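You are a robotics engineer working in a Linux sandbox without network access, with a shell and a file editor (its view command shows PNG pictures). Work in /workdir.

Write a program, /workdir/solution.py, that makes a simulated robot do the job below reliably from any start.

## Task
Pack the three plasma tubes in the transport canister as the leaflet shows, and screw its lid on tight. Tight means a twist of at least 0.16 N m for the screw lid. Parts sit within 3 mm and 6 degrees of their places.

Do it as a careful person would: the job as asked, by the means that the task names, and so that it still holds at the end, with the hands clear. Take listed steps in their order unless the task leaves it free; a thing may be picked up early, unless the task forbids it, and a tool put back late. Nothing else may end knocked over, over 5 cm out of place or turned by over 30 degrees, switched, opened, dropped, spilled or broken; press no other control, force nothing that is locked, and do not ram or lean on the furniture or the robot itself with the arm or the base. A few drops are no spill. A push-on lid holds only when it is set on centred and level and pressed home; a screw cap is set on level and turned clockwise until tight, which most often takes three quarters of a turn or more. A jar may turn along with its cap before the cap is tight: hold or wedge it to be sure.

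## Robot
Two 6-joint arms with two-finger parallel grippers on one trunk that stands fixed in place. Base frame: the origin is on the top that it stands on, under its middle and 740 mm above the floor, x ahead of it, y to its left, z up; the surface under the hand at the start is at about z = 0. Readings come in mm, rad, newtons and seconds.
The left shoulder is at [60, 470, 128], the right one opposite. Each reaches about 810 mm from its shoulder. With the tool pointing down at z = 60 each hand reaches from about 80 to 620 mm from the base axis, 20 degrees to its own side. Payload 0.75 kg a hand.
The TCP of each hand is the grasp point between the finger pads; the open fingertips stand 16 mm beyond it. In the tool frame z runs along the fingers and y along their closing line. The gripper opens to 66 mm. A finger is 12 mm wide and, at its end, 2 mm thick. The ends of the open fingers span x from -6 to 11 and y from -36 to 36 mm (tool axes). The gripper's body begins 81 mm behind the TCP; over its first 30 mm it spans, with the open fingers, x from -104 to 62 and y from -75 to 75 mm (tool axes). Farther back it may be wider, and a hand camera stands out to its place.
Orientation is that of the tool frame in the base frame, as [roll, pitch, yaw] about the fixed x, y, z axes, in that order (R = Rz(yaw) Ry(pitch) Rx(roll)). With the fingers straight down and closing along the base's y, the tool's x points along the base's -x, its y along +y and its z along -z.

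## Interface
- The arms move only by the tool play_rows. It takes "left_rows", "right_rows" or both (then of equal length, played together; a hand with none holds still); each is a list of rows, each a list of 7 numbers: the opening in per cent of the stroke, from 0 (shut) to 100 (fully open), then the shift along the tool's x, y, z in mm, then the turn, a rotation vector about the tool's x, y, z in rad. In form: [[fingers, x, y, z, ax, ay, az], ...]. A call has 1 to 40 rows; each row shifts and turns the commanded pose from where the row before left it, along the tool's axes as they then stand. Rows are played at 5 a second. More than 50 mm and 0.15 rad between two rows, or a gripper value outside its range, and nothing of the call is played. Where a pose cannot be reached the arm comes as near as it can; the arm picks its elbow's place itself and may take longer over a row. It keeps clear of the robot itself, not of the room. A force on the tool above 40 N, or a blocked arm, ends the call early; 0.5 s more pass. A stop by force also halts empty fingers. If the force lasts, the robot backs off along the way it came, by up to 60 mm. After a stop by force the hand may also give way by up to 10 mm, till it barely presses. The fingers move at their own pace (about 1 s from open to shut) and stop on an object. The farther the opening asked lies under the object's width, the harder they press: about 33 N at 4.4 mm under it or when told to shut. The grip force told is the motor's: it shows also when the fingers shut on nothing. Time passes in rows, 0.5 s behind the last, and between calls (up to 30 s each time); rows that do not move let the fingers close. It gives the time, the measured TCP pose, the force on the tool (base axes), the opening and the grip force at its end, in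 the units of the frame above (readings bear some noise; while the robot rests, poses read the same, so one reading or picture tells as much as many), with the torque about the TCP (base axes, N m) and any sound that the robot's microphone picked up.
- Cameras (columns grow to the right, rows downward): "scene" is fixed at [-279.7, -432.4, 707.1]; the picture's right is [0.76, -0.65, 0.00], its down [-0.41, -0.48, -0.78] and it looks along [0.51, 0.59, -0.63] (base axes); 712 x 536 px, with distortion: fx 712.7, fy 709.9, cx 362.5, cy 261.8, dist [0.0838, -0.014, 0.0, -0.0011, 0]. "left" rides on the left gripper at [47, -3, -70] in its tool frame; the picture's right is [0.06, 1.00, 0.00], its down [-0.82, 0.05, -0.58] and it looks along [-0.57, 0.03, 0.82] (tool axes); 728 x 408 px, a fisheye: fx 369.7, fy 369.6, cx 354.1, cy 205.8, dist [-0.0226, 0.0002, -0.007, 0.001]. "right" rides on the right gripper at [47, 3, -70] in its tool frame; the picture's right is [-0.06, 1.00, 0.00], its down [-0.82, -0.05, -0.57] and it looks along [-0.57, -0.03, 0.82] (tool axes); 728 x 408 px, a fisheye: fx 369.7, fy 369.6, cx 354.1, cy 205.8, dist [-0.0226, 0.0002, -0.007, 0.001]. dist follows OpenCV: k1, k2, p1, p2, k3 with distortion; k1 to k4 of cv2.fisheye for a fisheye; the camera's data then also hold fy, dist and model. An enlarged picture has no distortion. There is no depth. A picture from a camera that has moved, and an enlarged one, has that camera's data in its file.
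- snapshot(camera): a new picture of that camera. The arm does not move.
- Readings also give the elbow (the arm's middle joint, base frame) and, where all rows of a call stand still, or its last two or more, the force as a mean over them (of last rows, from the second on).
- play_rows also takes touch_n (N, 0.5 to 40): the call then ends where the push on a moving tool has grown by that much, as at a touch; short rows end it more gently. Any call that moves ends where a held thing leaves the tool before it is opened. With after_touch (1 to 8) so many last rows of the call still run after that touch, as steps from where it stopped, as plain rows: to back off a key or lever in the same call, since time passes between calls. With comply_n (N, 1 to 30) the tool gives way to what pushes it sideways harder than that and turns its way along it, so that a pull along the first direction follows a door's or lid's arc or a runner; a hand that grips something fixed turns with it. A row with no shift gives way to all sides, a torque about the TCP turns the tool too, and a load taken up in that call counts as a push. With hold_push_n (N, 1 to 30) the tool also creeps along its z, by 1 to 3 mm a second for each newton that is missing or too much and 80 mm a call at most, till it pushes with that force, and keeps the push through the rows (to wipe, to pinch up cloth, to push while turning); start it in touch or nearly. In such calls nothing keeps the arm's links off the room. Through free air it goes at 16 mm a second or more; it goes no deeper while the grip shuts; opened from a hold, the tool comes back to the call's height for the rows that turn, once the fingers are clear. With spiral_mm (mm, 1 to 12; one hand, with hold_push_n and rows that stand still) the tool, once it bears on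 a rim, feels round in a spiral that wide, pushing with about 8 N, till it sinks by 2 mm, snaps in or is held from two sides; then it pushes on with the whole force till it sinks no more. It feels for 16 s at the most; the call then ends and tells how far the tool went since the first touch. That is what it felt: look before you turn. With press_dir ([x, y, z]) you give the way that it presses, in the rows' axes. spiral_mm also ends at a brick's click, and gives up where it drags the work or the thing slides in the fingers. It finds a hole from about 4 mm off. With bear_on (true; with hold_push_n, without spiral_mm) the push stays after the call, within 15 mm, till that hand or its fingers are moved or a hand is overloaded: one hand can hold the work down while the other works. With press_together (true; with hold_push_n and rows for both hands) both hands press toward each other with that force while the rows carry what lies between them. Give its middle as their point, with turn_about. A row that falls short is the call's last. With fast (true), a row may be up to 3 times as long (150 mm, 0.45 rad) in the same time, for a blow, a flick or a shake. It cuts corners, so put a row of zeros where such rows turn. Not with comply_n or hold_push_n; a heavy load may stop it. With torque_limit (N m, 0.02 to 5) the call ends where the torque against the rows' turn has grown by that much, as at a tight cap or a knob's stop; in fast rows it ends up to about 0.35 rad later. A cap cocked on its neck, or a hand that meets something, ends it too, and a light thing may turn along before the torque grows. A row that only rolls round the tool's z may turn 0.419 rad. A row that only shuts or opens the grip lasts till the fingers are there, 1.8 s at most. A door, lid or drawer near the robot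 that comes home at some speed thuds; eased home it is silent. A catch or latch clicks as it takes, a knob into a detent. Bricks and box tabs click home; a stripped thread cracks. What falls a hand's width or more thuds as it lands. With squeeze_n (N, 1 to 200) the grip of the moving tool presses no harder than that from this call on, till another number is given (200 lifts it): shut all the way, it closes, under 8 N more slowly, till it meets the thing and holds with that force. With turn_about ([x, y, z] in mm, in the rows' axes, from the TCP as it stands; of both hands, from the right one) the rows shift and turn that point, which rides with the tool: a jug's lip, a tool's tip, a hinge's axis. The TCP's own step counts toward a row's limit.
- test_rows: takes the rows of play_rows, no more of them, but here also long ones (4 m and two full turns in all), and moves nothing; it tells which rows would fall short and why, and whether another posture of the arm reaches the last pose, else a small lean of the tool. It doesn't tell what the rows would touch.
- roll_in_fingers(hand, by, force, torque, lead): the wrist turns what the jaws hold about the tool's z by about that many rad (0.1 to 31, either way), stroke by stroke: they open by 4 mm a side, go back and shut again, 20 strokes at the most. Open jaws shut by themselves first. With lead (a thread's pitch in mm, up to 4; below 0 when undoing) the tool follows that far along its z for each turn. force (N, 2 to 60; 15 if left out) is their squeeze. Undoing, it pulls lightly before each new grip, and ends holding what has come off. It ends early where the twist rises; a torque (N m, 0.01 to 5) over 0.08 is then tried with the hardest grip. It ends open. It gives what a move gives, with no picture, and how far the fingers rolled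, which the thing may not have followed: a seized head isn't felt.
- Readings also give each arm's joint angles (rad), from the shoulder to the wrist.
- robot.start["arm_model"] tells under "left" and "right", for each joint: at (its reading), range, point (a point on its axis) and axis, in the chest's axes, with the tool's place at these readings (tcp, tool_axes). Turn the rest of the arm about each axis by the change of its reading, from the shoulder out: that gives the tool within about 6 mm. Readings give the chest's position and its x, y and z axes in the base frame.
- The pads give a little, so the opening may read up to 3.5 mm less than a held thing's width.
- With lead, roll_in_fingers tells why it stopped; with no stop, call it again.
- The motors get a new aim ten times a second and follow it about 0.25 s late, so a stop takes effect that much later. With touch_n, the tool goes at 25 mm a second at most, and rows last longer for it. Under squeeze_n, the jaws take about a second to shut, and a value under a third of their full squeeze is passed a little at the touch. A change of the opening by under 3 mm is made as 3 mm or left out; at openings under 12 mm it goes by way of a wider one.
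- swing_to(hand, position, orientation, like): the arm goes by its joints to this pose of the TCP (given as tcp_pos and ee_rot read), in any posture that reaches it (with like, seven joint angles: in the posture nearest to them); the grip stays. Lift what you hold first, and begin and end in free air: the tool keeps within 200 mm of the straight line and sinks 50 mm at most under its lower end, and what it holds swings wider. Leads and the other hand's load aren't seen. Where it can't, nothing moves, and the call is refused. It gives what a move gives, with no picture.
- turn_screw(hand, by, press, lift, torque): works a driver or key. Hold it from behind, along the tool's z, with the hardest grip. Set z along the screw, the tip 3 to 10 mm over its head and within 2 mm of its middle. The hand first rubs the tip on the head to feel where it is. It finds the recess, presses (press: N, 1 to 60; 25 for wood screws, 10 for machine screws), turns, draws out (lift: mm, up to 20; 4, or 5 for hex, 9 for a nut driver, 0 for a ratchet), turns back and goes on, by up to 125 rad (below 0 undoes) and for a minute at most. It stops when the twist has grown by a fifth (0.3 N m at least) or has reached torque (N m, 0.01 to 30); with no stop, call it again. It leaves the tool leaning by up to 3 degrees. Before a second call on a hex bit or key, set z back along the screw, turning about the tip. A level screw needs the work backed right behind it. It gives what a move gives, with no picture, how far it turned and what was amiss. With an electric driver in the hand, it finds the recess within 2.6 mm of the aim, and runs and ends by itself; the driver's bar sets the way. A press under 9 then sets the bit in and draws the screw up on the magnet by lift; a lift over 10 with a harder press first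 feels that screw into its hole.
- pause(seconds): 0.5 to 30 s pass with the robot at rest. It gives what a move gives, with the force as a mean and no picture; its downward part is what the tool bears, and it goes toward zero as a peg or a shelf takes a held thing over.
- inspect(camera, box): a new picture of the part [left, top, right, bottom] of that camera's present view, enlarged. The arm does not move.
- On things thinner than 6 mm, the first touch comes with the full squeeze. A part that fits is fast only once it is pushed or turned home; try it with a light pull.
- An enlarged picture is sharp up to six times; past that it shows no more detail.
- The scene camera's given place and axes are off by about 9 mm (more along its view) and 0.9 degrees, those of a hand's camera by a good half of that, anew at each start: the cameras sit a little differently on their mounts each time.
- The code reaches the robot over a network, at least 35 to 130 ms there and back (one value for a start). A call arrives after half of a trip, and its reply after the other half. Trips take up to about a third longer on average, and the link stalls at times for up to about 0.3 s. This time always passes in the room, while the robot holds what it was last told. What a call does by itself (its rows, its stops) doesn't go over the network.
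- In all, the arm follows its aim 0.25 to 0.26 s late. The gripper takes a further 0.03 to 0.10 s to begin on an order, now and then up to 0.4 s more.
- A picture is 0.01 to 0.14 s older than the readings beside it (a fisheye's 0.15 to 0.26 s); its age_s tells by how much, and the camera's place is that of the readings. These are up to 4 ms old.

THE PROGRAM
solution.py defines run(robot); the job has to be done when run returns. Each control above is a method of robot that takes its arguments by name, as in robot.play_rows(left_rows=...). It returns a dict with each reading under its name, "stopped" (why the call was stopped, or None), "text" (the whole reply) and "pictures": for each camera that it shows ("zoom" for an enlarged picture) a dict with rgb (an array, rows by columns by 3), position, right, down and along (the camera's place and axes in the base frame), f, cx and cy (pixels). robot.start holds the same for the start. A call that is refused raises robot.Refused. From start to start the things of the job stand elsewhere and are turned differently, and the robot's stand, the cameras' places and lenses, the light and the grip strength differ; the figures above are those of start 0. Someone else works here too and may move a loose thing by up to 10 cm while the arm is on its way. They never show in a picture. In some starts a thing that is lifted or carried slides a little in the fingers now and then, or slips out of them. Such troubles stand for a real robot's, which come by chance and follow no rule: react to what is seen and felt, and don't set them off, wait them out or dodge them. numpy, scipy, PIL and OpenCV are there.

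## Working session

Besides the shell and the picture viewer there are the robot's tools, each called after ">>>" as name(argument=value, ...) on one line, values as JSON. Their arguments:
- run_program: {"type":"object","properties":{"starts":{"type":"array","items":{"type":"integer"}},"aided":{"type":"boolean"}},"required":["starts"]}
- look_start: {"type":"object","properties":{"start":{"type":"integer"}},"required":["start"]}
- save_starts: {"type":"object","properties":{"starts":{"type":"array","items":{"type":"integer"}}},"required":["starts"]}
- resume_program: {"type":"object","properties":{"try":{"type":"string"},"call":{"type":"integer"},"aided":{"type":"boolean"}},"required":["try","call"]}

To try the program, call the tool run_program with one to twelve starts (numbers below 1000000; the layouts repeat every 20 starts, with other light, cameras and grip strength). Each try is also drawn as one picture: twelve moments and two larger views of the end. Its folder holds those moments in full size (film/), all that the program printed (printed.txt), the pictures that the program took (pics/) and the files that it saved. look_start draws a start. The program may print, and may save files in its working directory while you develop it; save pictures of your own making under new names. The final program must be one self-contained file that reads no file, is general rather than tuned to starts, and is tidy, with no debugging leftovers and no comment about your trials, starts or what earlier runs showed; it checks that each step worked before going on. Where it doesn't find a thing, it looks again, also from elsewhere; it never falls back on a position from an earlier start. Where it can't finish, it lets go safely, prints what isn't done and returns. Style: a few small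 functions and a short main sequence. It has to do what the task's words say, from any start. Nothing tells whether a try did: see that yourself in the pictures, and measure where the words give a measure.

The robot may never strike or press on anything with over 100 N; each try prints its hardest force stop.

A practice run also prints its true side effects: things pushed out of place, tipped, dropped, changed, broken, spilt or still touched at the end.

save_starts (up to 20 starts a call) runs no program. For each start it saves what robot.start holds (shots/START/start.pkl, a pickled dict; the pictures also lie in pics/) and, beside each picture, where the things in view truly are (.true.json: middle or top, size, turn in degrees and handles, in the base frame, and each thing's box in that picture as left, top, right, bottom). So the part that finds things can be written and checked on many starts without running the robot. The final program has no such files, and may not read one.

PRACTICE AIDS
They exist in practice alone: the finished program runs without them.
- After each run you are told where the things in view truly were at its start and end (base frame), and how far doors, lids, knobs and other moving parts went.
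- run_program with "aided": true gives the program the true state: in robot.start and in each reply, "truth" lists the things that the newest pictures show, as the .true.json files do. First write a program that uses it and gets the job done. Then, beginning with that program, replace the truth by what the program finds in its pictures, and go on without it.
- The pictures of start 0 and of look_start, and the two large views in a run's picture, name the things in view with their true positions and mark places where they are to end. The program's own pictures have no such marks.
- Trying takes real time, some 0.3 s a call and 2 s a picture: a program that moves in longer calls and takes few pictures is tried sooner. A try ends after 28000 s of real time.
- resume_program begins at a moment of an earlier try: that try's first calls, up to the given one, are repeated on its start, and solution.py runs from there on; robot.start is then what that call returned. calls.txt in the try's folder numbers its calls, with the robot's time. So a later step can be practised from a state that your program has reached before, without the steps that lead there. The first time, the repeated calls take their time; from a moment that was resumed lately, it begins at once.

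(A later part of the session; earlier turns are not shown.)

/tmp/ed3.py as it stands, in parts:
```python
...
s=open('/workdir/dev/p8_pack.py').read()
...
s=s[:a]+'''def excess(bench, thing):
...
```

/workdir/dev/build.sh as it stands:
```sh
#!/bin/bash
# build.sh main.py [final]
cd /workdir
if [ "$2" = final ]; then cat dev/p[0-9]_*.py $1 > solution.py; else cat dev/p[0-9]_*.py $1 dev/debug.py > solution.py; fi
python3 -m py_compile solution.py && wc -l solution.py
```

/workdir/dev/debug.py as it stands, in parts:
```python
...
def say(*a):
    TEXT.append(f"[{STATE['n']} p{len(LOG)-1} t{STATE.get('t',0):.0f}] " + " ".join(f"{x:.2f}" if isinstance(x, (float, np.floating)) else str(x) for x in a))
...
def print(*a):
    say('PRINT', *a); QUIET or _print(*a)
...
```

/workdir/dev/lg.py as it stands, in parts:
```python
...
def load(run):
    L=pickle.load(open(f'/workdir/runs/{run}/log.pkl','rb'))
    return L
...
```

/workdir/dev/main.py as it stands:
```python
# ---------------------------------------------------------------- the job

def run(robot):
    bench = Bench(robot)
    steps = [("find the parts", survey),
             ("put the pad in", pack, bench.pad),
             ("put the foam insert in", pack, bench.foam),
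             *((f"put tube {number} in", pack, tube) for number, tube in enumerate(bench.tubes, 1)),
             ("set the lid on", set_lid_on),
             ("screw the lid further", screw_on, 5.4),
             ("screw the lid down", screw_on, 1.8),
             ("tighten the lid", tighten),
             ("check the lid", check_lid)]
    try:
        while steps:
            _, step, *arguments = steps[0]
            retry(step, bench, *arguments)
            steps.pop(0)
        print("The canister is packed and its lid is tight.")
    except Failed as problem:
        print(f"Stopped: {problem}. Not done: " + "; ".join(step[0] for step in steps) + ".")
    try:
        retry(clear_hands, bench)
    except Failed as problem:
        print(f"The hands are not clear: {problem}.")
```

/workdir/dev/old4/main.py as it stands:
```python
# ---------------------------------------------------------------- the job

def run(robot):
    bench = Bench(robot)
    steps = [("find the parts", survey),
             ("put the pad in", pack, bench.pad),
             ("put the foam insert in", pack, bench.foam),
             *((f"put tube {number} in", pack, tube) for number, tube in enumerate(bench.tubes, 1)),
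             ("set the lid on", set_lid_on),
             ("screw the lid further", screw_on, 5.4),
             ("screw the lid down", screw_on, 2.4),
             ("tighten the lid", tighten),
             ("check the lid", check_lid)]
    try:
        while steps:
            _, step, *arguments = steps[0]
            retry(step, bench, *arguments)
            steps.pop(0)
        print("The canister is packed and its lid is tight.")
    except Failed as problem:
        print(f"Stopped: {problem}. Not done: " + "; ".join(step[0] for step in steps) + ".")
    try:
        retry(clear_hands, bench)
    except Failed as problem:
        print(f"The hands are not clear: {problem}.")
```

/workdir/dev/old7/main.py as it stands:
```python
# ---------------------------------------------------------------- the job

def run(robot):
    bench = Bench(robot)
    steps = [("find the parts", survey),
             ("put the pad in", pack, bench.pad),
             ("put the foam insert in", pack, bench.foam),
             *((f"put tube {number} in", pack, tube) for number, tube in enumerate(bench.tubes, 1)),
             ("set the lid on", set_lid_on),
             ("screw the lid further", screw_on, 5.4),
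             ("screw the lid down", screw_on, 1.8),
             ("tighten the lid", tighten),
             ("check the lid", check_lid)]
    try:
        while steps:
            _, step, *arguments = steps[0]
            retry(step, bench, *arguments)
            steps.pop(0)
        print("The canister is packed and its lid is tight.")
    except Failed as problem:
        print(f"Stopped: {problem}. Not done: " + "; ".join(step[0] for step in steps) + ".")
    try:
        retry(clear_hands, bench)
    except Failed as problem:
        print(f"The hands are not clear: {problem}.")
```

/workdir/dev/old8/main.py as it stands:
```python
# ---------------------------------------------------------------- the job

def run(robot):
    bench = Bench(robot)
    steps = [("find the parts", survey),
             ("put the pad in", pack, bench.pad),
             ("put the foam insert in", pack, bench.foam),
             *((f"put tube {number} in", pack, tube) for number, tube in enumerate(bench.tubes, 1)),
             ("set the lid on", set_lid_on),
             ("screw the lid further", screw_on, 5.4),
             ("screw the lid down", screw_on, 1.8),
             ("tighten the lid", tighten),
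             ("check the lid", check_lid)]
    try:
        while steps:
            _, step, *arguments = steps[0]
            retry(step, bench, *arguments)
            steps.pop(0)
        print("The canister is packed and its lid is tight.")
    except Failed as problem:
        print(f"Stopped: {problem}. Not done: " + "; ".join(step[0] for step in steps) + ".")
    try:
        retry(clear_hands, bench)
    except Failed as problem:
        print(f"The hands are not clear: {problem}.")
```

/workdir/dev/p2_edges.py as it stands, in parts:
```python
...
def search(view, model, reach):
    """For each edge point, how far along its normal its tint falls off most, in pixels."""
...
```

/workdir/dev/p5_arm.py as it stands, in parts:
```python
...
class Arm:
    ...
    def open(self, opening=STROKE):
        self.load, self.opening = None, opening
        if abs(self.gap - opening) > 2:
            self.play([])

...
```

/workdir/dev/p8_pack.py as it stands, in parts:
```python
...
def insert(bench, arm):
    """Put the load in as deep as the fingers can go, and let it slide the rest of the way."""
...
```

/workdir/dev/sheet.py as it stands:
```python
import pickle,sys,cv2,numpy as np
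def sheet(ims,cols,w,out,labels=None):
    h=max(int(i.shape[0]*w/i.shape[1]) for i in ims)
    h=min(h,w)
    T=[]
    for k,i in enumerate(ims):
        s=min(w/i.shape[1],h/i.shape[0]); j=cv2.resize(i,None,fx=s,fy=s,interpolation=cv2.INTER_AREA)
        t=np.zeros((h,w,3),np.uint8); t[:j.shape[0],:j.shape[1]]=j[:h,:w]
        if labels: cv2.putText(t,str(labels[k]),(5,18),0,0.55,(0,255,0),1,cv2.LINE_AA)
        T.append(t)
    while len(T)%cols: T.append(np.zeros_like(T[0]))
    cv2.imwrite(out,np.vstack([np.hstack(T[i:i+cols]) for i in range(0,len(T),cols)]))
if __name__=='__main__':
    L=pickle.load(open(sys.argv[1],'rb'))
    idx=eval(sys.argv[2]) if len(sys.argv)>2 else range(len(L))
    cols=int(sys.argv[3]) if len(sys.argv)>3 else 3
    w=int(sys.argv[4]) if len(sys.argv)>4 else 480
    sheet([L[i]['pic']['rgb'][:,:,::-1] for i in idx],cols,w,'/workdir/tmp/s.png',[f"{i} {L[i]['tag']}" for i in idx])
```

```bash
cd /workdir; ls runs | tail -7; python3 dev/health.py 'runs/057_*' | cut -c1-260; mkdir -p dev/old8; cp dev/p[1-8]_*.py dev/main.py dev/old8/; python3 - <<'EOF'
import pickle,re,numpy as np
np.set_printoptions(precision=2,suppress=True,linewidth=200)
for r in '057_start174','056_start154','052_start134','054_start14':
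    t=open(f'runs/{r}/say.txt').read(); n=int(re.search(r'\[(\d+) p\d+ t\d+\] SHORT',t)[1])
    M=pickle.load(open(f'runs/{r}/moves.pkl','rb'))
    print(r,n,re.search(r'SHORT.*',t)[0][60:170])
    for m in M:
        if n-2<=m['n']<=n+12 and m['arm']=='left': print('  ',m['n'],m['q'],m['at'].round(0))
EOF
```

```text
056_start159
057_start169
057_start170
057_start171
057_start173
057_start174
057_start178
057_start169 
057_start170 
057_start171 
057_start173 
057_start174 p40 SHORT ["left hand out of reach, approached as far as the arm can: row 2 (row 2: the arm would meet the robot's body; short by 5.0 mm and 0.0 rad)" | p40 the left arm was stopped
057_start178 p46 excess pad -7.00 
057_start174 132  can: row 2 (row 2: the arm would meet the robot's body; short by 5.0 mm and 0.0 rad)"]
   130 [ 1.35  0.32  1.41  0.02  1.53 -0.32] [151.  51. 152.]
   131 [ 0.74 -0.73  2.49  0.05  1.4   0.45] [164. 374. 137.]
   134 [ 0.72 -0.74  2.49  0.05  1.41  0.44] [164. 377. 139.]
   135 [ 0.66 -0.74  2.48  0.04  1.42 -0.41] [170. 384. 142.]
   137 [ 0.67 -0.7   2.6   0.05  1.25 -0.4 ] [167. 383. 100.]
   139 [ 0.69 -0.6   2.64  0.06  1.11 -0.39] [174. 372.  74.]
   140 [ 0.68 -0.6   2.64  0.06  1.11 -0.4 ] [175. 372.  75.]
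   141 [ 0.68 -0.6   2.64  0.06  1.12 -0.39] [174. 372.  76.]
   142 [ 0.69 -0.55  2.69  0.06  1.02 -0.38] [173. 371.  56.]
   143 [ 0.69 -0.55  2.69  0.06  1.01 -0.38] [173. 371.  55.]
   144 [ 0.7  -0.6   2.65  0.06  1.1  -0.38] [172. 371.  74.]
056_start154 135  can: row 2 (row 2: the arm would meet the robot's body; short by 5.0 mm and 0.0 rad)"]
   133 [ 1.36  0.31  1.41  0.02  1.54 -0.31] [150.  51. 153.]
   134 [ 0.72 -0.74  2.48  0.05  1.41  0.44] [163. 378. 139.]
   137 [ 0.71 -0.74  2.48  0.05  1.42  0.43] [164. 379. 139.]
   138 [ 0.68 -0.74  2.48  0.04  1.41 -0.39] [169. 382. 140.]
   140 [ 0.67 -0.71  2.6   0.05  1.26 -0.39] [167. 383. 102.]
   142 [ 0.67 -0.75  2.49  0.05  1.42 -0.4 ] [166. 383. 140.]
   143 [ 1.63 -0.4   1.91 -0.14  1.66  1.63] [ 80. 231. 250.]
   144 [ 1.63 -0.4   1.91 -0.14  1.66  1.63] [ 80. 231. 251.]
   146 [ 0.81 -0.58  2.36  0.06  1.38  1.36] [181. 338. 150.]
052_start134 130  can: row 1 (row 1: the arm would meet the robot's body; short by 12.0 mm and 0.0 rad)"]
   128 [ 0.71 -0.71  2.59  0.05  1.27  0.43] [164. 379. 105.]
   132 [ 0.72 -0.74  2.48  0.05  1.41  0.44] [164. 378. 140.]
   133 [ 0.67 -0.74  2.49  0.06  1.41 -0.41] [166. 381. 139.]
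   135 [ 0.67 -0.72  2.6   0.06  1.26 -0.42] [165. 384. 102.]
   137 [ 0.69 -0.61  2.64  0.07  1.12 -0.41] [171. 373.  76.]
   138 [ 0.69 -0.61  2.64  0.07  1.12 -0.41] [171. 373.  76.]
   139 [ 0.69 -0.61  2.64  0.07  1.12 -0.41] [172. 373.  76.]
   140 [ 0.67 -0.61  2.64  0.07  1.12 -0.42] [174. 373.  77.]
   141 [ 0.68 -0.61  2.64  0.07  1.12 -0.42] [173. 373.  76.]
   142 [ 0.68 -0.56  2.69  0.07  1.02 -0.41] [172. 373.  57.]
054_start14 127  can: row 2 (row 2: the arm would meet the robot's body; short by 3.0 mm and 0.0 rad)"]
   125 [ 1.39  0.48  1.16  0.03  1.62 -0.31] [139.   7. 149.]
   126 [ 0.72 -0.74  2.49  0.05  1.41  0.45] [163. 378. 138.]
   129 [ 0.73 -0.74  2.49  0.04  1.41  0.45] [163. 378. 138.]
   130 [ 0.67 -0.74  2.49  0.05  1.41 -0.39] [168. 383. 139.]
   132 [ 0.68 -0.71  2.6   0.05  1.26 -0.39] [167. 384. 102.]
   134 [ 0.68 -0.61  2.64  0.06  1.12 -0.39] [173. 374.  76.]
   135 [ 0.68 -0.56  2.69  0.06  1.02 -0.39] [174. 373.  57.]
   136 [ 0.68 -0.55  2.69  0.06  1.02 -0.4 ] [173. 373.  56.]
   137 [ 0.69 -0.6   2.64  0.06  1.11 -0.39] [173. 372.  74.]
   138 [ 0.68 -0.72  2.34  0.07  1.54 -0.39] [172. 373. 180.]
   139 [ 0.95  0.25  1.69  0.94  1.59 -2.05] [140.  80. 179.]
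```

```bash
cd /workdir; dev/build.sh dev/main.py final; awk 'length>120{print FNR": "length}' solution.py; grep -n -i "open(\|pickle\|truth\|debug\|trial\|start [0-9]\|layout\|todo\|import " solution.py | grep -v "\.open(\|def open"; grep -c "" solution.py; grep -n "print(" solution.py; sed -n '/^def turn_up/,/^def fetch/p' solution.py; cp solution.py dev/final_solution.py; md5sum solution.py
```

```text
1725 solution.py
6:import itertools
7:from collections import namedtuple
8:from contextlib import suppress
9:from functools import partial
11:import cv2
12:import numpy as np
13:from numpy.linalg import inv, norm
14:from scipy.optimize import least_squares
15:from scipy.spatial.transform import Rotation
1725
1104:            print(f"{problem}; trying again")
1549:            print(f"{problem}; looking in the canister")
1669:            print(f"The lid has taken a twist of {twist_tight(twister):.2f} N m.")
1719:        print("The canister is packed and its lid is tight.")
1721:        print(f"Stopped: {problem}. Not done: " + "; ".join(step[0] for step in steps) + ".")
1725:        print(f"The hands are not clear: {problem}.")
def turn_up(bench, thing):
    """Pick a thing up and set it down again, nearer to upright. If it lies by the leaflet, a finger may brush that."""
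    places = {arm: spare_place(bench, thing, arm.side) for arm in bench.arms(1)}
    for berth, pitches in itertools.product((BERTH, 0, -8), PITCHES):
        bench.berth = berth
        arm, held, plan = plan_grasp(bench, bench.arms(-thing.place[1]), thing, pitches,
                                     lambda arm, held: ways_to_stand(thing.part, places[arm], arm, held))
        bench.berth = BERTH
        if arm:
            take(bench, arm, thing, held, plan)
            return put_down(bench, arm, places[arm])
    if not thing.lie.perched and norm(thing.place - bench.canister.place) < 120:
        move_canister(bench, bench.canister)
    raise Failed(f"no hand gets at the {thing.part.name}")


def move_canister(bench, thing, level=0.0):
    """Move the canister to a free place where both hands can work over it.

    The thing to grip is the canister itself or its screwed-on lid, whose foot belongs at that level.
    """
    part, held = thing.part, holding(thing.part)
    goal = pose(bench.free_place(thing, thing.place, in_reach(TABLE, 12)) + (level + part.half) * Z)
    options = [approach(part, thing.pose @ spin(yaw), held) + [goal @ spin(yaw) @ inv(held)] for yaw in YAWS]
    plans = [(bench.choose(arm, options, STROKE, thing), arm) for arm in bench.free_arms(1)]
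    plan, arm = min(plans, key=lambda pair: pair[0].cost)
    if plan.cost < np.inf:
        take(bench, arm, thing, held, plan)
        arm.move(shifted(plan.frames[-1], 18 * Z), 10)
        stand(arm, level)


def bring_in_reach(bench, thing, level=0.0, leeway=0.0):
    """Find the canister, or the lid on it, and move it if one hand could not work over it."""
    if bench.holder(thing):
        stand(bench.holder(thing), level)
    bench.find([thing])
    if not in_reach(thing.place, -leeway):
        move_canister(bench, thing, level)


def fetch(bench, thing):
6a5404629a85185c16e5840e080578d8  solution.py
```

>>> run_program(starts=[200,201,202,203,204,205,206,207,208,209])

```text
start 200: the program ran to its end; ended at 852 s after 391 calls; force stops 0; side effects: none; picture: runs/058_start200/film.png
truly, at the start (base frame, mm): transport canister middle [179.0, 17.0, 31.0], turned -112.0 degrees; absorbent pad middle [112.0, 249.0, 18.0], turned -91.0 degrees; foam insert middle [262.0, 267.0, 25.0], turned 132.0 degrees; plasma tube middle [110.0, 179.0, 51.0], turned -91.0 degrees; plasma tube middle [150.0, 178.0, 51.0], turned -91.0 degrees; plasma tube middle [190.0, 177.0, 51.0], turned -91.0 degrees; screw lid middle [245.0, -232.0, 30.0], turned 177.0 degrees; canister leaflet middle [429.0, -20.0, 133.0], turned -111.0 degrees; lid board middle [142.0, -187.0, 7.0], turned -99.0 degrees; tube board middle [146.0, 218.0, 19.0], turned -91.0 degrees
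truly, at the end (base frame, mm): transport canister middle [179.0, 17.0, 31.0], turned -128.0 degrees; foam insert middle [179.0, 17.0, 45.0], turned 134.0 degrees; plasma tube middle [168.0, 20.0, 61.0], turned -120.0 degrees; screw lid middle [179.0, 17.0, 80.0], turned 16.0 degrees; tube board middle [146.0, 218.0, 19.0], turned -91.0 degrees; lid board middle [142.0, -187.0, 7.0], turned -99.0 degrees
The lid has taken a twist of 0.37 N m.
The canister is packed and its lid is tight.

start 201: the program ran to its end; ended at 730 s after 344 calls; force stops 0; side effects: none; picture: runs/058_start201/film.png
truly, at the start (base frame, mm): transport canister middle [171.0, -18.0, 31.0], turned -104.0 degrees; absorbent pad middle [112.0, 268.0, 18.0], turned -95.0 degrees; foam insert middle [234.0, 326.0, 25.0], turned 176.0 degrees; plasma tube middle [105.0, 199.0, 51.0], turned -95.0 degrees; plasma tube middle [145.0, 195.0, 51.0], turned -95.0 degrees; plasma tube middle [185.0, 192.0, 51.0], turned -95.0 degrees; screw lid middle [130.0, -248.0, 41.0], turned -73.0 degrees; canister leaflet middle [383.0, 17.0, 133.0], turned -93.0 degrees; tube board middle [144.0, 235.0, 19.0], turned -95.0 degrees; lid board middle [126.0, -206.0, 7.0], turned -117.0 degrees
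truly, at the end (base frame, mm): transport canister middle [169.0, -20.0, 31.0], turned -122.0 degrees; foam insert middle [170.0, -20.0, 45.0], turned 86.0 degrees; plasma tube middle [164.0, -30.0, 61.0], turned -146.0 degrees; screw lid middle [169.0, -20.0, 80.0], turned 90.0 degrees; tube board middle [144.0, 235.0, 19.0], turned -95.0 degrees; lid board middle [126.0, -206.0, 7.0], turned -117.0 degrees; canister leaflet middle [383.0, 17.0, 133.0], turned -93.0 degrees
The lid has taken a twist of 0.54 N m.
The canister is packed and its lid is tight.

start 202: the program ran to its end; ended at 791 s after 377 calls; force stops 0; side effects: none; picture: runs/058_start202/film.png
truly, at the start (base frame, mm): transport canister middle [101.0, -89.0, 31.0], turned -127.0 degrees; absorbent pad middle [43.0, 230.0, 18.0], turned 20.0 degrees; foam insert middle [175.0, 271.0, 30.0], turned -48.0 degrees; plasma tube middle [88.0, 132.0, 51.0], turned -87.0 degrees; plasma tube middle [128.0, 134.0, 51.0], turned -87.0 degrees; plasma tube middle [168.0, 136.0, 51.0], turned -87.0 degrees; screw lid middle [131.0, -206.0, 34.0], turned -111.0 degrees; canister leaflet middle [355.0, -152.0, 133.0], turned -84.0 degrees; tube board middle [121.0, 174.0, 19.0], turned -87.0 degrees; lid board middle [51.0, -278.0, 7.0], turned -78.0 degrees
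truly, at the end (base frame, mm): transport canister middle [106.0, -38.0, 31.0], turned -142.0 degrees; absorbent pad middle [107.0, -38.0, 12.0], turned 22.0 degrees; foam insert middle [105.0, -38.0, 45.0], turned -18.0 degrees; plasma tube middle [117.0, -36.0, 61.0], turned -101.0 degrees; plasma tube middle [97.0, -29.0, 61.0], turned -102.0 degrees; plasma tube middle [102.0, -50.0, 61.0], turned -89.0 degrees; screw lid middle [106.0, -38.0, 80.0], turned 46.0 degrees; lid board middle [51.0, -278.0, 7.0], turned -78.0 degrees; canister leaflet middle [355.0, -152.0, 133.0], turned -84.0 degrees; tube board middle [121.0, 174.0, 19.0], turned -87.0 degrees
the foam insert is not where it was; trying again
The lid has taken a twist of 0.56 N m.
The canister is packed and its lid is tight.

start 203: the program ran to its end; ended at 777 s after 358 calls; force stops 0; side effects: none; picture: runs/058_start203/film.png
truly, at the start (base frame, mm): transport canister middle [117.0, -16.0, 31.0], turned -97.0 degrees; absorbent pad middle [20.0, 264.0, 18.0], turned 94.0 degrees; foam insert middle [202.0, 276.0, 30.0], turned 45.0 degrees; plasma tube middle [63.0, 170.0, 51.0], turned -90.0 degrees; plasma tube middle [103.0, 170.0, 51.0], turned -90.0 degrees; plasma tube middle [143.0, 170.0, 51.0], turned -90.0 degrees; screw lid middle [160.0, -144.0, 38.0], turned -35.0 degrees; canister leaflet middle [399.0, 15.0, 133.0], turned -106.0 degrees; lid board middle [108.0, -186.0, 7.0], turned -123.0 degrees; tube board middle [98.0, 210.0, 19.0], turned -90.0 degrees
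truly, at the end (base frame, mm): transport canister middle [123.0, -22.0, 31.0], turned -112.0 degrees; absorbent pad middle [124.0, -22.0, 12.0], turned 95.0 degrees; foam insert middle [122.0, -21.0, 45.0], turned 15.0 degrees; plasma tube middle [125.0, -33.0, 61.0], turned -122.0 degrees; plasma tube middle [131.0, -13.0, 61.0], turned -112.0 degrees; plasma tube middle [111.0, -19.0, 61.0], turned -110.0 degrees; screw lid middle [123.0, -22.0, 80.0], turned 99.0 degrees; tube board middle [98.0, 210.0, 19.0], turned -90.0 degrees; lid board middle [108.0, -186.0, 7.0], turned -123.0 degrees; canister leaflet middle [399.0, 15.0, 133.0], turned -106.0 degrees
The lid has taken a twist of 0.46 N m.
The canister is packed and its lid is tight.

start 204: the program ran to its end; ended at 818 s after 385 calls; force stops 0; side effects: none; picture: runs/058_start204/film.png
truly, at the start (base frame, mm): transport canister middle [138.0, 3.0, 31.0], turned -81.0 degrees; absorbent pad middle [25.0, 285.0, 15.0], turned -113.0 degrees; foam insert middle [229.0, 280.0, 25.0], turned -86.0 degrees; plasma tube middle [40.0, 155.0, 51.0], turned -98.0 degrees; plasma tube middle [80.0, 149.0, 51.0], turned -98.0 degrees; plasma tube middle [119.0, 143.0, 51.0], turned -98.0 degrees; screw lid middle [57.0, -234.0, 41.0], turned -101.0 degrees; canister leaflet middle [368.0, 79.0, 133.0], turned -90.0 degrees; tube board middle [80.0, 189.0, 19.0], turned -98.0 degrees; lid board middle [51.0, -180.0, 7.0], turned -56.0 degrees
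truly, at the end (base frame, mm): transport canister middle [143.0, 2.0, 31.0], turned -98.0 degrees; foam insert middle [142.0, 2.0, 45.0], turned -140.0 degrees; plasma tube middle [155.0, 5.0, 61.0], turned -115.0 degrees; screw lid middle [143.0, 2.0, 80.0], turned 60.0 degrees; tube board middle [80.0, 189.0, 19.0], turned -98.0 degrees; lid board middle [51.0, -180.0, 7.0], turned -56.0 degrees; canister leaflet middle [368.0, 79.0, 133.0], turned -90.0 degrees
The lid has taken a twist of 0.46 N m.
The canister is packed and its lid is tight.

start 205: the program ran to its end; ended at 760 s after 363 calls; force stops 0; side effects: none; picture: runs/058_start205/film.png
truly, at the start (base frame, mm): transport canister middle [112.0, -29.0, 31.0], turned -83.0 degrees; absorbent pad middle [55.0, 135.0, 15.0], turned 136.0 degrees; foam insert middle [173.0, 279.0, 25.0], turned 34.0 degrees; plasma tube middle [112.0, 108.0, 51.0], turned -96.0 degrees; plasma tube middle [151.0, 104.0, 51.0], turned -96.0 degrees; plasma tube middle [191.0, 100.0, 51.0], turned -96.0 degrees; screw lid middle [78.0, -293.0, 37.0], turned -110.0 degrees; canister leaflet middle [380.0, 60.0, 133.0], turned -91.0 degrees; tube board middle [151.0, 144.0, 19.0], turned -96.0 degrees; lid board middle [29.0, -246.0, 7.0], turned -81.0 degrees
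truly, at the end (base frame, mm): transport canister middle [113.0, -33.0, 31.0], turned -101.0 degrees; absorbent pad middle [114.0, -32.0, 12.0], turned 164.0 degrees; foam insert middle [114.0, -32.0, 45.0], turned 20.0 degrees; plasma tube middle [119.0, -44.0, 61.0], turned -114.0 degrees; plasma tube middle [122.0, -23.0, 61.0], turned -117.0 degrees; plasma tube middle [102.0, -30.0, 61.0], turned -129.0 degrees; screw lid middle [113.0, -33.0, 80.0], turned 0.0 degrees; lid board middle [29.0, -246.0, 7.0], turned -81.0 degrees; tube board middle [151.0, 145.0, 19.0], turned -96.0 degrees; canister leaflet middle [380.0, 60.0, 133.0], turned -91.0 degrees
The lid has taken a twist of 0.43 N m.
The canister is packed and its lid is tight.

start 206: the program ran to its end; ended at 789 s after 379 calls; force stops 0; side effects: none; picture: runs/058_start206/film.png
truly, at the start (base frame, mm): transport canister middle [126.0, -59.0, 31.0], turned -69.0 degrees; absorbent pad middle [21.0, 148.0, 18.0], turned -151.0 degrees; foam insert middle [176.0, 287.0, 30.0], turned -25.0 degrees; plasma tube middle [75.0, 129.0, 51.0], turned -76.0 degrees; plasma tube middle [114.0, 138.0, 51.0], turned -76.0 degrees; plasma tube middle [153.0, 148.0, 51.0], turned -76.0 degrees; screw lid middle [93.0, -288.0, 37.0], turned 121.0 degrees; canister leaflet middle [390.0, -60.0, 133.0], turned -102.0 degrees; tube board middle [100.0, 176.0, 19.0], turned -76.0 degrees; lid board middle [146.0, -245.0, 7.0], turned -94.0 degrees
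truly, at the end (base frame, mm): transport canister middle [130.0, -45.0, 31.0], turned -86.0 degrees; foam insert middle [130.0, -46.0, 45.0], turned -65.0 degrees; plasma tube middle [131.0, -34.0, 61.0], turned -108.0 degrees; screw lid middle [130.0, -45.0, 80.0], turned -90.0 degrees; lid board middle [146.0, -245.0, 7.0], turned -94.0 degrees; tube board middle [100.0, 176.0, 19.0], turned -76.0 degrees; canister leaflet middle [390.0, -60.0, 133.0], turned -102.0 degrees
The lid has taken a twist of 0.38 N m.
The canister is packed and its lid is tight.

start 207: the program ran to its end; ended at 780 s after 383 calls; force stops 0; side effects: none; picture: runs/058_start207/film.png
truly, at the start (base frame, mm): transport canister middle [150.0, -119.0, 31.0], turned -106.0 degrees; absorbent pad middle [67.0, 121.0, 18.0], turned 168.0 degrees; foam insert middle [248.0, 203.0, 25.0], turned -126.0 degrees; plasma tube middle [108.0, 73.0, 51.0], turned -93.0 degrees; plasma tube middle [148.0, 72.0, 51.0], turned -93.0 degrees; plasma tube middle [188.0, 70.0, 51.0], turned -93.0 degrees; screw lid middle [94.0, -245.0, 35.0], turned 95.0 degrees; canister leaflet middle [413.0, -137.0, 133.0], turned -104.0 degrees; tube board middle [144.0, 112.0, 19.0], turned -93.0 degrees; lid board middle [161.0, -302.0, 7.0], turned -96.0 degrees
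truly, at the end (base frame, mm): transport canister middle [144.0, -47.0, 31.0], turned -129.0 degrees; foam insert middle [144.0, -47.0, 45.0], turned -129.0 degrees; plasma tube middle [135.0, -39.0, 61.0], turned -117.0 degrees; plasma tube middle [143.0, -59.0, 61.0], turned -122.0 degrees; screw lid middle [144.0, -47.0, 80.0], turned -113.0 degrees; lid board middle [161.0, -302.0, 7.0], turned -96.0 degrees; canister leaflet middle [413.0, -137.0, 133.0], turned -104.0 degrees; tube board middle [144.0, 112.0, 19.0], turned -93.0 degrees
The lid has taken a twist of 0.38 N m.
The canister is packed and its lid is tight.

start 208: the program ran to its end; ended at 1345 s after 622 calls; force stops 0; side effects: none; picture: runs/058_start208/film.png
truly, at the start (base frame, mm): transport canister middle [162.0, 31.0, 31.0], turned -67.0 degrees; absorbent pad middle [141.0, 259.0, 17.0], turned 109.0 degrees; foam insert middle [274.0, 290.0, 25.0], turned 178.0 degrees; plasma tube middle [64.0, 152.0, 51.0], turned -102.0 degrees; plasma tube middle [103.0, 144.0, 51.0], turned -102.0 degrees; plasma tube middle [142.0, 136.0, 51.0], turned -102.0 degrees; screw lid middle [167.0, -134.0, 30.0], turned 175.0 degrees; canister leaflet middle [452.0, -41.0, 133.0], turned -77.0 degrees; lid board middle [146.0, -223.0, 7.0], turned -94.0 degrees; tube board middle [106.0, 184.0, 19.0], turned -102.0 degrees
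truly, at the end (base frame, mm): transport canister middle [178.0, 11.0, 31.0], turned -87.0 degrees; foam insert middle [178.0, 11.0, 45.0], turned 115.0 degrees; screw lid middle [178.0, 11.0, 80.0], turned -65.0 degrees; lid board middle [146.0, -223.0, 7.0], turned -94.0 degrees; tube board middle [106.0, 185.0, 19.0], turned -102.0 degrees; canister leaflet middle [452.0, -41.0, 133.0], turned -77.0 degrees
the tube is not in the canister; trying again
no hand gets at the tube; trying again
no hand gets at the tube; trying again
no hand gets at the tube; trying again
no hand gets at the tube; trying again
no hand gets at the tube; trying again
the tube is not where it was; trying again
The lid has taken a twist of 0.57 N m.
The canister is packed and its lid is tight.

start 209: the program ran to its end; ended at 747 s after 344 calls; force stops 0; side effects: none; picture: runs/058_start209/film.png
truly, at the start (base frame, mm): transport canister middle [193.0, -27.0, 31.0], turned -59.0 degrees; absorbent pad middle [131.0, 274.0, 16.0], turned -120.0 degrees; foam insert middle [206.0, 262.0, 32.0], turned 123.0 degrees; plasma tube middle [55.0, 168.0, 51.0], turned -104.0 degrees; plasma tube middle [94.0, 159.0, 51.0], turned -104.0 degrees; plasma tube middle [133.0, 149.0, 51.0], turned -104.0 degrees; screw lid middle [97.0, -212.0, 35.0], turned 167.0 degrees; canister leaflet middle [411.0, 51.0, 133.0], turned -80.0 degrees; lid board middle [180.0, -197.0, 7.0], turned -118.0 degrees; tube board middle [99.0, 199.0, 19.0], turned -104.0 degrees
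truly, at the end (base frame, mm): transport canister middle [186.0, -32.0, 31.0], turned -82.0 degrees; foam insert middle [186.0, -32.0, 45.0], turned -10.0 degrees; screw lid middle [186.0, -32.0, 80.0], turned -64.0 degrees; lid board middle [180.0, -197.0, 7.0], turned -118.0 degrees; tube board middle [99.0, 199.0, 19.0], turned -104.0 degrees; canister leaflet middle [411.0, 51.0, 133.0], turned -80.0 degrees
The lid has taken a twist of 0.46 N m.
The canister is packed and its lid is tight.
```

```bash
cd /workdir; ls runs/058_start208 runs/058_start208/film; ls runs/058_start208/pics | grep -c png; ls runs/058_start208/pics | grep png | tr '\n' ' ' | cut -c1-1900; echo; head -c 600 runs/058_start208/calls.txt; echo; grep -n -i "stop\|thud\|left the" runs/058_start208/calls.txt | head
```

```text
runs/058_start208:
calls.txt
film
film.png
pics
printed.txt
solution.py

runs/058_start208/film:
00_0s.png
01_41s.png
02_91s.png
03_143s.png
04_209s.png
05_294s.png
06_457s.png
07_640s.png
08_836s.png
09_986s.png
10_1155s.png
11_1345s.png
118
000_left.png 000_right.png 000_scene.png 004_zoom.png 009_zoom.png 013_zoom.png 016_zoom.png 021_zoom.png 023_zoom.png 026_zoom.png 029_zoom.png 032_zoom.png 037_zoom.png 040_zoom.png 043_zoom.png 048_zoom.png 051_zoom.png 053_zoom.png 056_zoom.png 058_zoom.png 060_zoom.png 063_zoom.png 065_zoom.png 068_zoom.png 072_zoom.png 074_zoom.png 077_zoom.png 081_zoom.png 083_zoom.png 088_zoom.png 091_zoom.png 093_zoom.png 098_zoom.png 101_zoom.png 103_zoom.png 105_zoom.png 108_zoom.png 114_zoom.png 125_zoom.png 126_zoom.png 142_zoom.png 143_zoom.png 147_zoom.png 156_zoom.png 157_zoom.png 175_zoom.png 176_zoom.png 177_zoom.png 180_zoom.png 192_zoom.png 193_zoom.png 195_zoom.png 210_zoom.png 211_zoom.png 214_zoom.png 226_zoom.png 227_zoom.png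 228_zoom.png 247_zoom.png 248_zoom.png 252_zoom.png 253_zoom.png 256_zoom.png 257_zoom.png 261_zoom.png 262_zoom.png 265_zoom.png 267_zoom.png 269_zoom.png 271_zoom.png 275_zoom.png 282_zoom.png 293_zoom.png 301_zoom.png 312_zoom.png 318_zoom.png 332_zoom.png 343_zoom.png 355_zoom.png 366_zoom.png 379_zoom.png 389_zoom.png 401_zoom.png 406_zoom.png 408_zoom.png 410_zoom.png 413_zoom.png 415_zoom.png 418_zoom.png 420_zoom.png 423_zoom.png 425_zoom.png 427_zoom.png 431_zoom.png 446_zoom.png 447_zoom.png 448_zoom.png 464_zoom.png 465_zoom.png 468_zoom.png 479_zoom.png 480_zoom.png 481_zoom.png 499_zoom.png 500_zoom.png 504_zoom.png 515_zoom.png 528_zoom.png 540_zoom.png 552_zoom.png 561_zoom.png 562_zoom.png 563_zoom.png 584_zoom.png 595_zoom.png 614_zoom.png 626_zoom.png 678_zoom.png 

1 6.2 s play_rows
2 7.0 s swing_to
3 7.0 s inspect
4 12.9 s play_rows
5 13.7 s swing_to
6 15.2 s play_rows
7 15.3 s inspect
8 20.9 s play_rows
9 22.7 s play_rows
10 22.7 s inspect
11 27.7 s play_rows
12 27.7 s inspect
13 35.1 s play_rows
14 40.5 s play_rows
15 40.6 s inspect
16 44.9 s play_rows
17 45.0 s inspect
18 51.3 s play_rows
19 51.4 s inspect
20 61.6 s play_rows
21 61.7 s inspect
22 66.7 s play_rows
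23 66.7 s inspect
24 70.4 s play_rows
25 76.6 s play_rows
26 78.1 s play_rows
27 78.2 s inspect
28 84.1 s play_rows
29 84.2 s inspect
30 90.7 s play_rows
31 90.7 s inspect
32 94.6 s play_row
```

View /workdir/runs/058_start208/film.png

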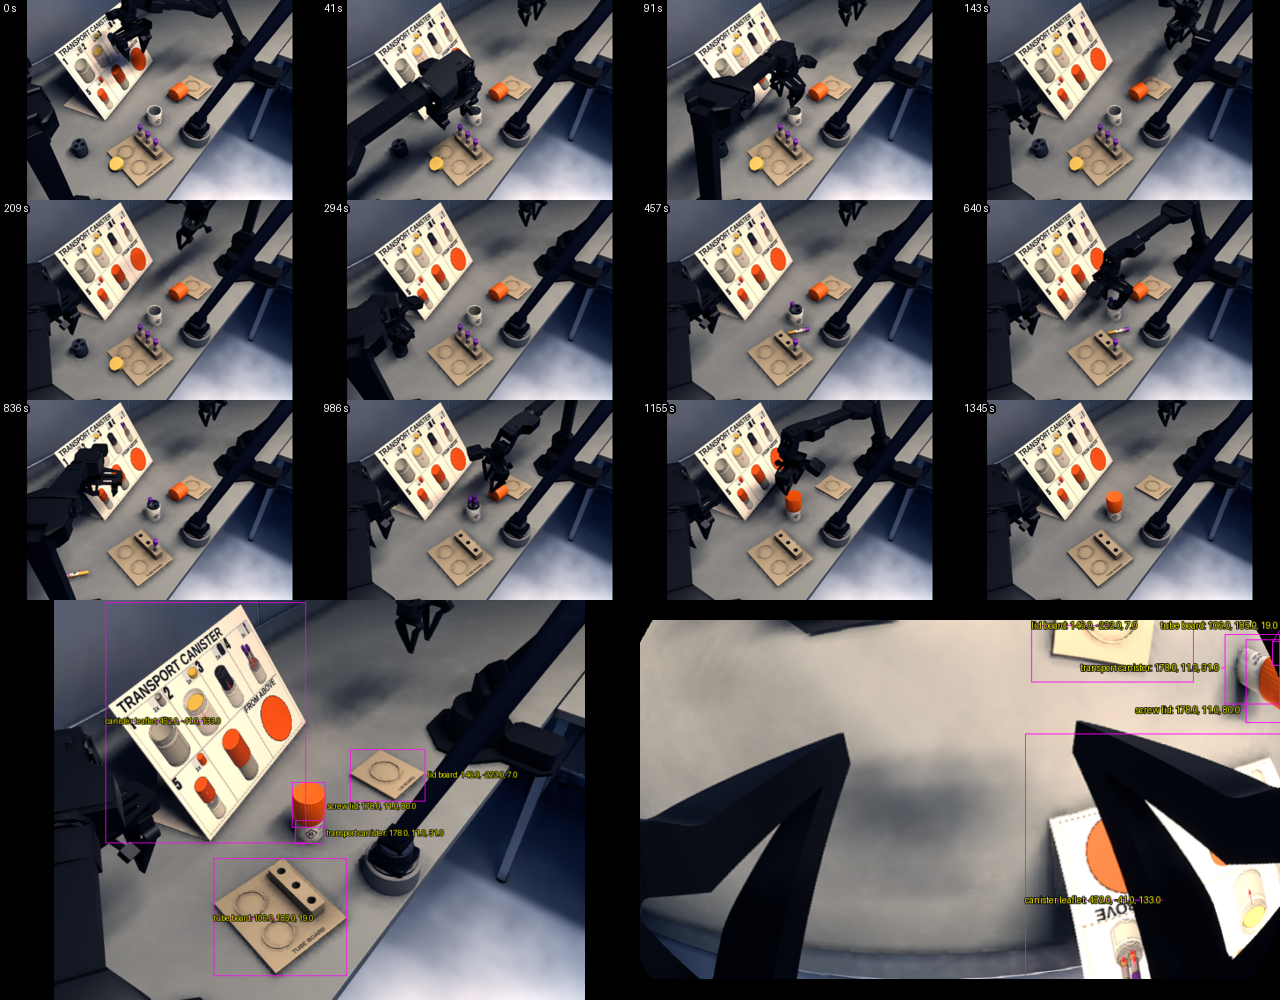

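```bash
cd /workdir; cat > dev/picsheet.py <<'EOF'
import sys,cv2,numpy as np
sys.path.insert(0,'/workdir/dev')
from sheet import sheet
cols,w=int(sys.argv[1]),int(sys.argv[2]); ims=[];lab=[]
for a in sys.argv[3:]:
    r,ps=a.split(':'); r=r.replace('_','_start')
    for p in ps.split(','):
        im=cv2.imread(f'/workdir/runs/{r}/pics/{int(p):03d}_zoom.png'); g=np.clip(170/np.percentile(im,90),1,3)
        ims.append(np.clip(im*g,0,255).astype(np.uint8)); lab.append(f'{r} {p}')
sheet(ims,cols,w,'/workdir/tmp/s.png',lab)
EOF
python3 dev/picsheet.py 4 380 058_208:211,226,227,228,247,248,271,275; sed -n '165,226p' runs/058_start208/calls.txt | awk '{printf "%s:%s:%s ",$1,$2,substr($4,1,4)}'; cat runs/058_start208/pics/227_zoom.json | head -c 600
```

```text
165:371.9:play 166:373.5:play 167:375.4:play 168:377.4:play 169:379.4:play 170:381.4:play 171:382.9:play 172:384.9:play 173:387.5:play 174:389.2:play 175:389.3:insp 176:389.7:insp 177:393.3:play 178:396.2:play 179:396.3:insp 180:398.3:play 181:399.9:play 182:401.4:play 183:403.0:play 184:405.0:play 185:407.3:play 186:409.5:play 187:411.5:play 188:414.0:play 189:416.2:play 190:416.2:insp 191:417.5:insp 192:418.1:insp 193:420.1:play 194:421.9:play 195:423.4:play 196:425.0:play 197:426.6:play 198:428.1:play 199:429.7:play 200:431.2:play 201:432.8:play 202:435.1:play 203:437.0:play 204:439.2:play 205:441.4:play 206:443.1:play 207:445.1:play 208:449.7:play 209:451.6:play 210:451.7:insp 211:452.0:insp 212:456.9:play 213:461.9:play 214:461.9:insp 215:462.3:insp 216:467.5:play 217:472.1:play 218:472.2:insp 219:472.6:insp 220:477.4:play 221:481.9:play 222:482.0:insp 223:482.4:insp 224:487.4:play 225:492.6:play 226:492.6:insp {"position": [174.3, 106.8, 281.1], "right": [0.398, -0.9174, -0.004], "down": [-0.747, -0.3266, 0.5792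], "along": [-0.5326, -0.2275, -0.8152], "f": 1269.1, "cx": -49.4, "cy": 1022.4, "age_s": 0.175}
```

View /workdir/tmp/s.png

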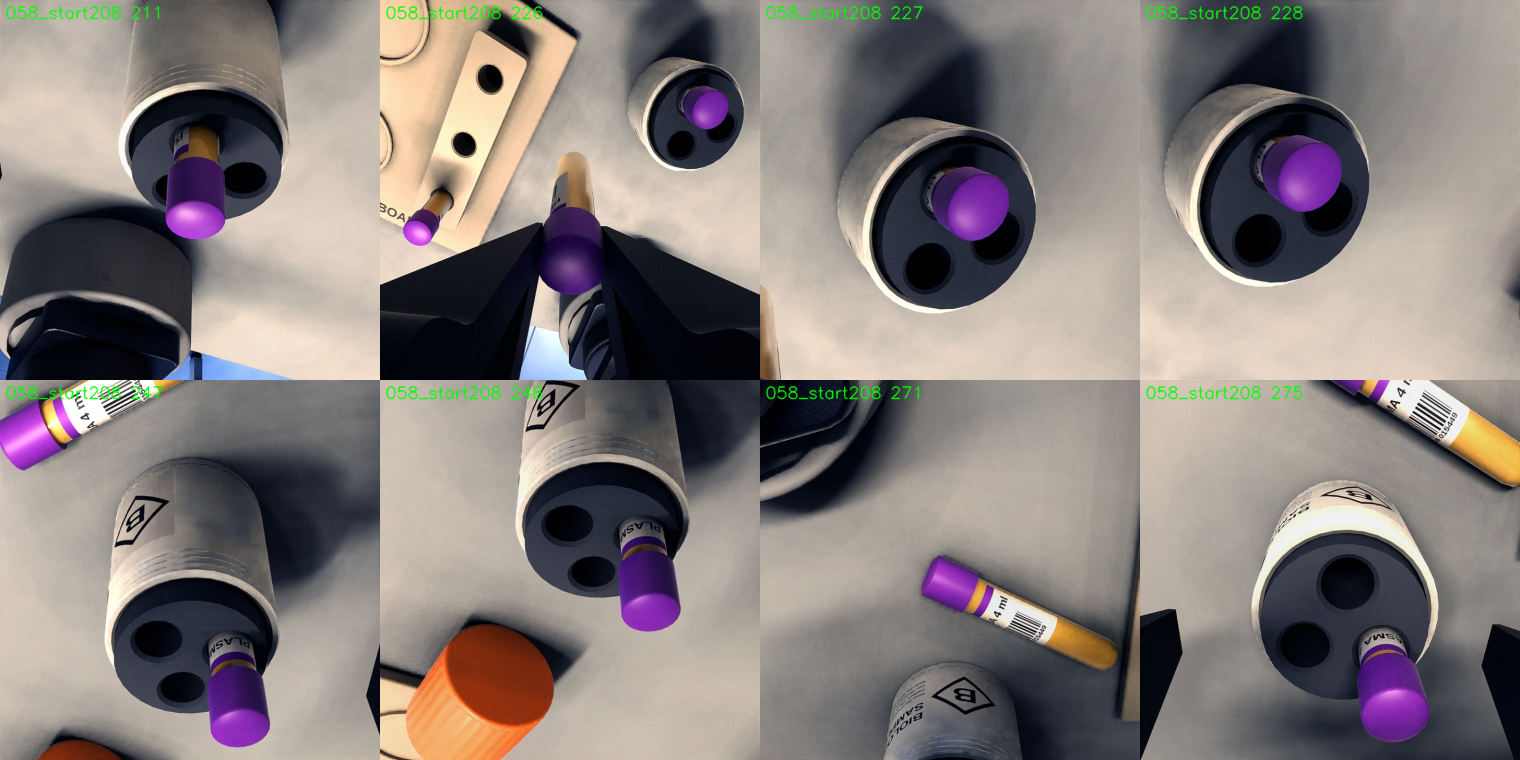

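```bash
cd /workdir; dev/build.sh dev/main.py
```

```text
1815 solution.py
```

>>> run_program(starts=[208])

```text
start 208: the program ran to its end; ended at 806 s after 386 calls; force stops 0; side effects: none; picture: runs/059_start208/film.png
truly, at the start (base frame, mm): transport canister middle [162.0, 31.0, 31.0], turned -67.0 degrees; absorbent pad middle [141.0, 259.0, 17.0], turned 109.0 degrees; foam insert middle [274.0, 290.0, 25.0], turned 178.0 degrees; plasma tube middle [64.0, 152.0, 51.0], turned -102.0 degrees; plasma tube middle [103.0, 144.0, 51.0], turned -102.0 degrees; plasma tube middle [142.0, 136.0, 51.0], turned -102.0 degrees; screw lid middle [167.0, -134.0, 30.0], turned 175.0 degrees; canister leaflet middle [452.0, -41.0, 133.0], turned -77.0 degrees; lid board middle [146.0, -223.0, 7.0], turned -94.0 degrees; tube board middle [106.0, 184.0, 19.0], turned -102.0 degrees
truly, at the end (base frame, mm): transport canister middle [158.0, 21.0, 31.0], turned -89.0 degrees; foam insert middle [157.0, 21.0, 45.0], turned 111.0 degrees; screw lid middle [158.0, 21.0, 80.0], turned 126.0 degrees; lid board middle [146.0, -223.0, 7.0], turned -94.0 degrees; tube board middle [106.0, 184.0, 19.0], turned -102.0 degrees; canister leaflet middle [452.0, -41.0, 133.0], turned -77.0 degrees
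The lid has taken a twist of 0.45 N m.
The canister is packed and its lid is tight.
```

```bash
cd /workdir; grep -n "STEP tube" -A9 runs/059_start208/say.txt | sed -n '1,32p' | cut -c1-150; awk '{d=$2-p; p=$2; if ($1>=140 && $1<=212) printf "%s:%.1f:%s ",$1,d,substr($4,1,4)}' runs/058_start208/calls.txt; echo; echo;  awk '{d=$2-p; p=$2; if ($1>=140 && $1<=212) printf "%s:%.1f:%s ",$1,d,substr($4,1,4)}' runs/059_start208/calls.txt
```

```text
56:[147 p44 t331] STEP tube pack
57-[150 p45 t341]   see tube [104.  144.1  49.4] ax[-0.04  0.01  1.  ] 0.95 1.00  
58-[157 p45 t353]   gripped left tube gap 14.70 cost 0.29 bend 1 off [-0.64 -0.56 -1.93] q [ 1.45  0.01  2.04  0.01  1.1  -1.88]
59-[163 p46 t364]   load [ 4.7 -0.2 39.1] ax[ 0.01  0.01 -1.  ] 0.94 0.70 gap 14.70
60-[164 p47 t364]   see canister [159.   26.4  32.3] ax[0.01 0.02 1.  ] 0.91 0.52  
61-[165 p48 t364]   holes 45.35
62-[170 p48 t374]   hover [ 0.13  0.1  33.76]
63-[174 p48 t381]   lowered [ 0.9  -0.86 -0.95] [0.1, -1.8, 4.3]
64-[179 p49 t389]   see canister [158.4  25.8  31.3] ax[0.01 0.01 1.  ] 0.85 0.60  
65-[180 p50 t389]   excess tube -1.39 
66:[180 p50 t389] STEP tube pack
67-[183 p51 t396]   see tube [142.9 136.4  50.6] ax[-0.01 -0.    1.  ] 0.92 1.00  
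68-[188 p51 t406]   gripped left tube gap 14.70 cost 0.14 bend 1 off [-0.55 -0.67 -0.97] q [ 1.33  0.05  1.98  0.01  1.11 -1.46]
69-[193 p52 t415]   load [ 3.9 -0.  41.1] ax[ 0.01  0.   -1.  ] 0.94 0.71 gap 14.70
70-[194 p53 t415]   see canister [158.2  25.9  29.1] ax[-0.  0.  1.] 0.93 0.51  
71-[195 p54 t415]   holes 40.64
72-[199 p54 t423]   hover [-0.38  0.23 36.89]
73-[204 p54 t433]   lowered [-1.41 -0.03 -0.22] [1.3, -4.6, 4.2]
74-[209 p55 t443]   see canister [158.4  26.4  32. ] ax[-0.    0.01  1.  ] 0.89 0.59  
75-[210 p56 t443]   excess tube -0.93 
76:[210 p56 t443] STEP tube pack
77-[213 p57 t449]   see tube [ 63.2 153.2  50.5] ax[ 0. -0.  1.] 0.85 1.00  
78-[216 p57 t456]   gripped left tube gap 14.70 cost 0.17 bend 1 off [ 0.45 -0.84 -1.28] q [ 1.55 -0.02  2.06  0.01  1.1   0.32]
79-[221 p58 t466]   load [ 4.6 -0.  41. ] ax[ 0.01  0.   -1.  ] 0.87 0.70 gap 14.70
80-[222 p59 t466]   see canister [158.5  26.5  31.3] ax[0.   0.01 1.  ] 0.98 0.36  
81-[223 p60 t466]   holes 42.33
82-[228 p60 t476]   hover [-0.56  0.05 36.4 ]
83-[233 p60 t485]   lowered [-0.37  0.7   0.2 ] [0.4, -2.0, 4.9]
84-[238 p61 t496]   see canister [158.   26.1  31.7] ax[ 0.01 -0.    1.  ] 0.90 0.59  
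85-[239 p62 t496]   excess tube -0.22 
140:2.0:play 141:2.5:play 142:1.4:play 143:0.1:insp 144:0.3:insp 145:0.4:insp 146:3.6:play 147:3.6:play 148:0.0:insp 149:2.0:play 150:1.6:play 151:1.6:play 152:1.9:play 153:2.6:play 154:2.2:play 155:1.9:play 156:2.5:play 157:2.2:play 158:1.5:play 159:0.1:insp 160:1.8:insp 161:0.4:insp 162:2.0:play 163:1.8:play 164:1.6:play 165:1.5:play 166:1.6:play 167:1.9:play 168:2.0:play 169:2.0:play 170:2.0:play 171:1.5:play 172:2.0:play 173:2.6:play 174:1.7:play 175:0.1:insp 176:0.4:insp 177:3.6:play 178:2.9:play 179:0.1:insp 180:2.0:play 181:1.6:play 182:1.5:play 183:1.6:play 184:2.0:play 185:2.3:play 186:2.2:play 187:2.0:play 188:2.5:play 189:2.2:play 190:0.0:insp 191:1.3:insp 192:0.6:insp 193:2.0:play 194:1.8:play 195:1.5:play 196:1.6:play 197:1.6:play 198:1.5:play 199:1.6:play 200:1.5:play 201:1.6:play 202:2.3:play 203:1.9:play 204:2.2:play 205:2.2:play 206:1.7:play 207:2.0:play 208:4.6:play 209:1.9:play 210:0.1:insp 211:0.3:insp 212:4.9:play 

140:1.7:play 141:2.0:play 142:2.1:play 143:2.4:play 144:1.5:play 145:0.1:insp 146:0.4:insp 147:0.3:insp 148:4.0:play 149:4.4:play 150:0.0:insp 151:2.2:play 152:1.5:play 153:1.6:play 154:1.5:play 155:1.6:play 156:2.0:play 157:2.3:play 158:2.2:play 159:2.0:play 160:2.4:play 161:2.4:play 162:1.6:play 163:0.0:insp 164:1.2:insp 165:0.3:insp 166:2.1:play 167:1.7:play 168:1.6:play 169:1.6:play 170:1.5:play 171:2.0:play 172:1.7:play 173:2.0:play 174:1.8:play 175:1.5:play 176:2.0:play 177:2.6:play 178:1.7:play 179:0.1:insp 180:0.4:insp 181:3.6:play 182:3.0:play 183:0.0:insp 184:2.1:play 185:1.5:play 186:1.6:play 187:1.9:play 188:2.4:play 189:2.2:play 190:1.9:play 191:2.5:play 192:2.2:play 193:0.0:insp 194:1.3:insp 195:0.4:insp 196:2.1:play 197:1.7:play 198:1.6:play 199:1.5:play 200:1.8:play 201:2.0:play 202:1.9:play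 203:1.8:play 204:2.0:play 205:1.5:play 206:2.0:play 207:4.6:play 208:1.8:play 209:0.2:insp 210:0.4:insp 211:3.9:play 212:2.1:play 
```

```bash
cd /workdir; cat > solution.py <<'EOF'
def run(robot):
    r = robot.pause(seconds=0.5)
    print({k: r[k] for k in ("left_tcp_pos", "left_ee_rot", "left_ft_force", "left_finger_gap", "left_joint angles")})
    r = robot.inspect(camera="left", box=[254, 100, 454, 300])
    print([(t["name"][:8], t["centre"], t["tilt"], t["yaw"]) for t in r.get("truth") or [] if t["name"].split()[-1] in ("tube", "insert", "canister")])
EOF
```

```text
(no output)
```

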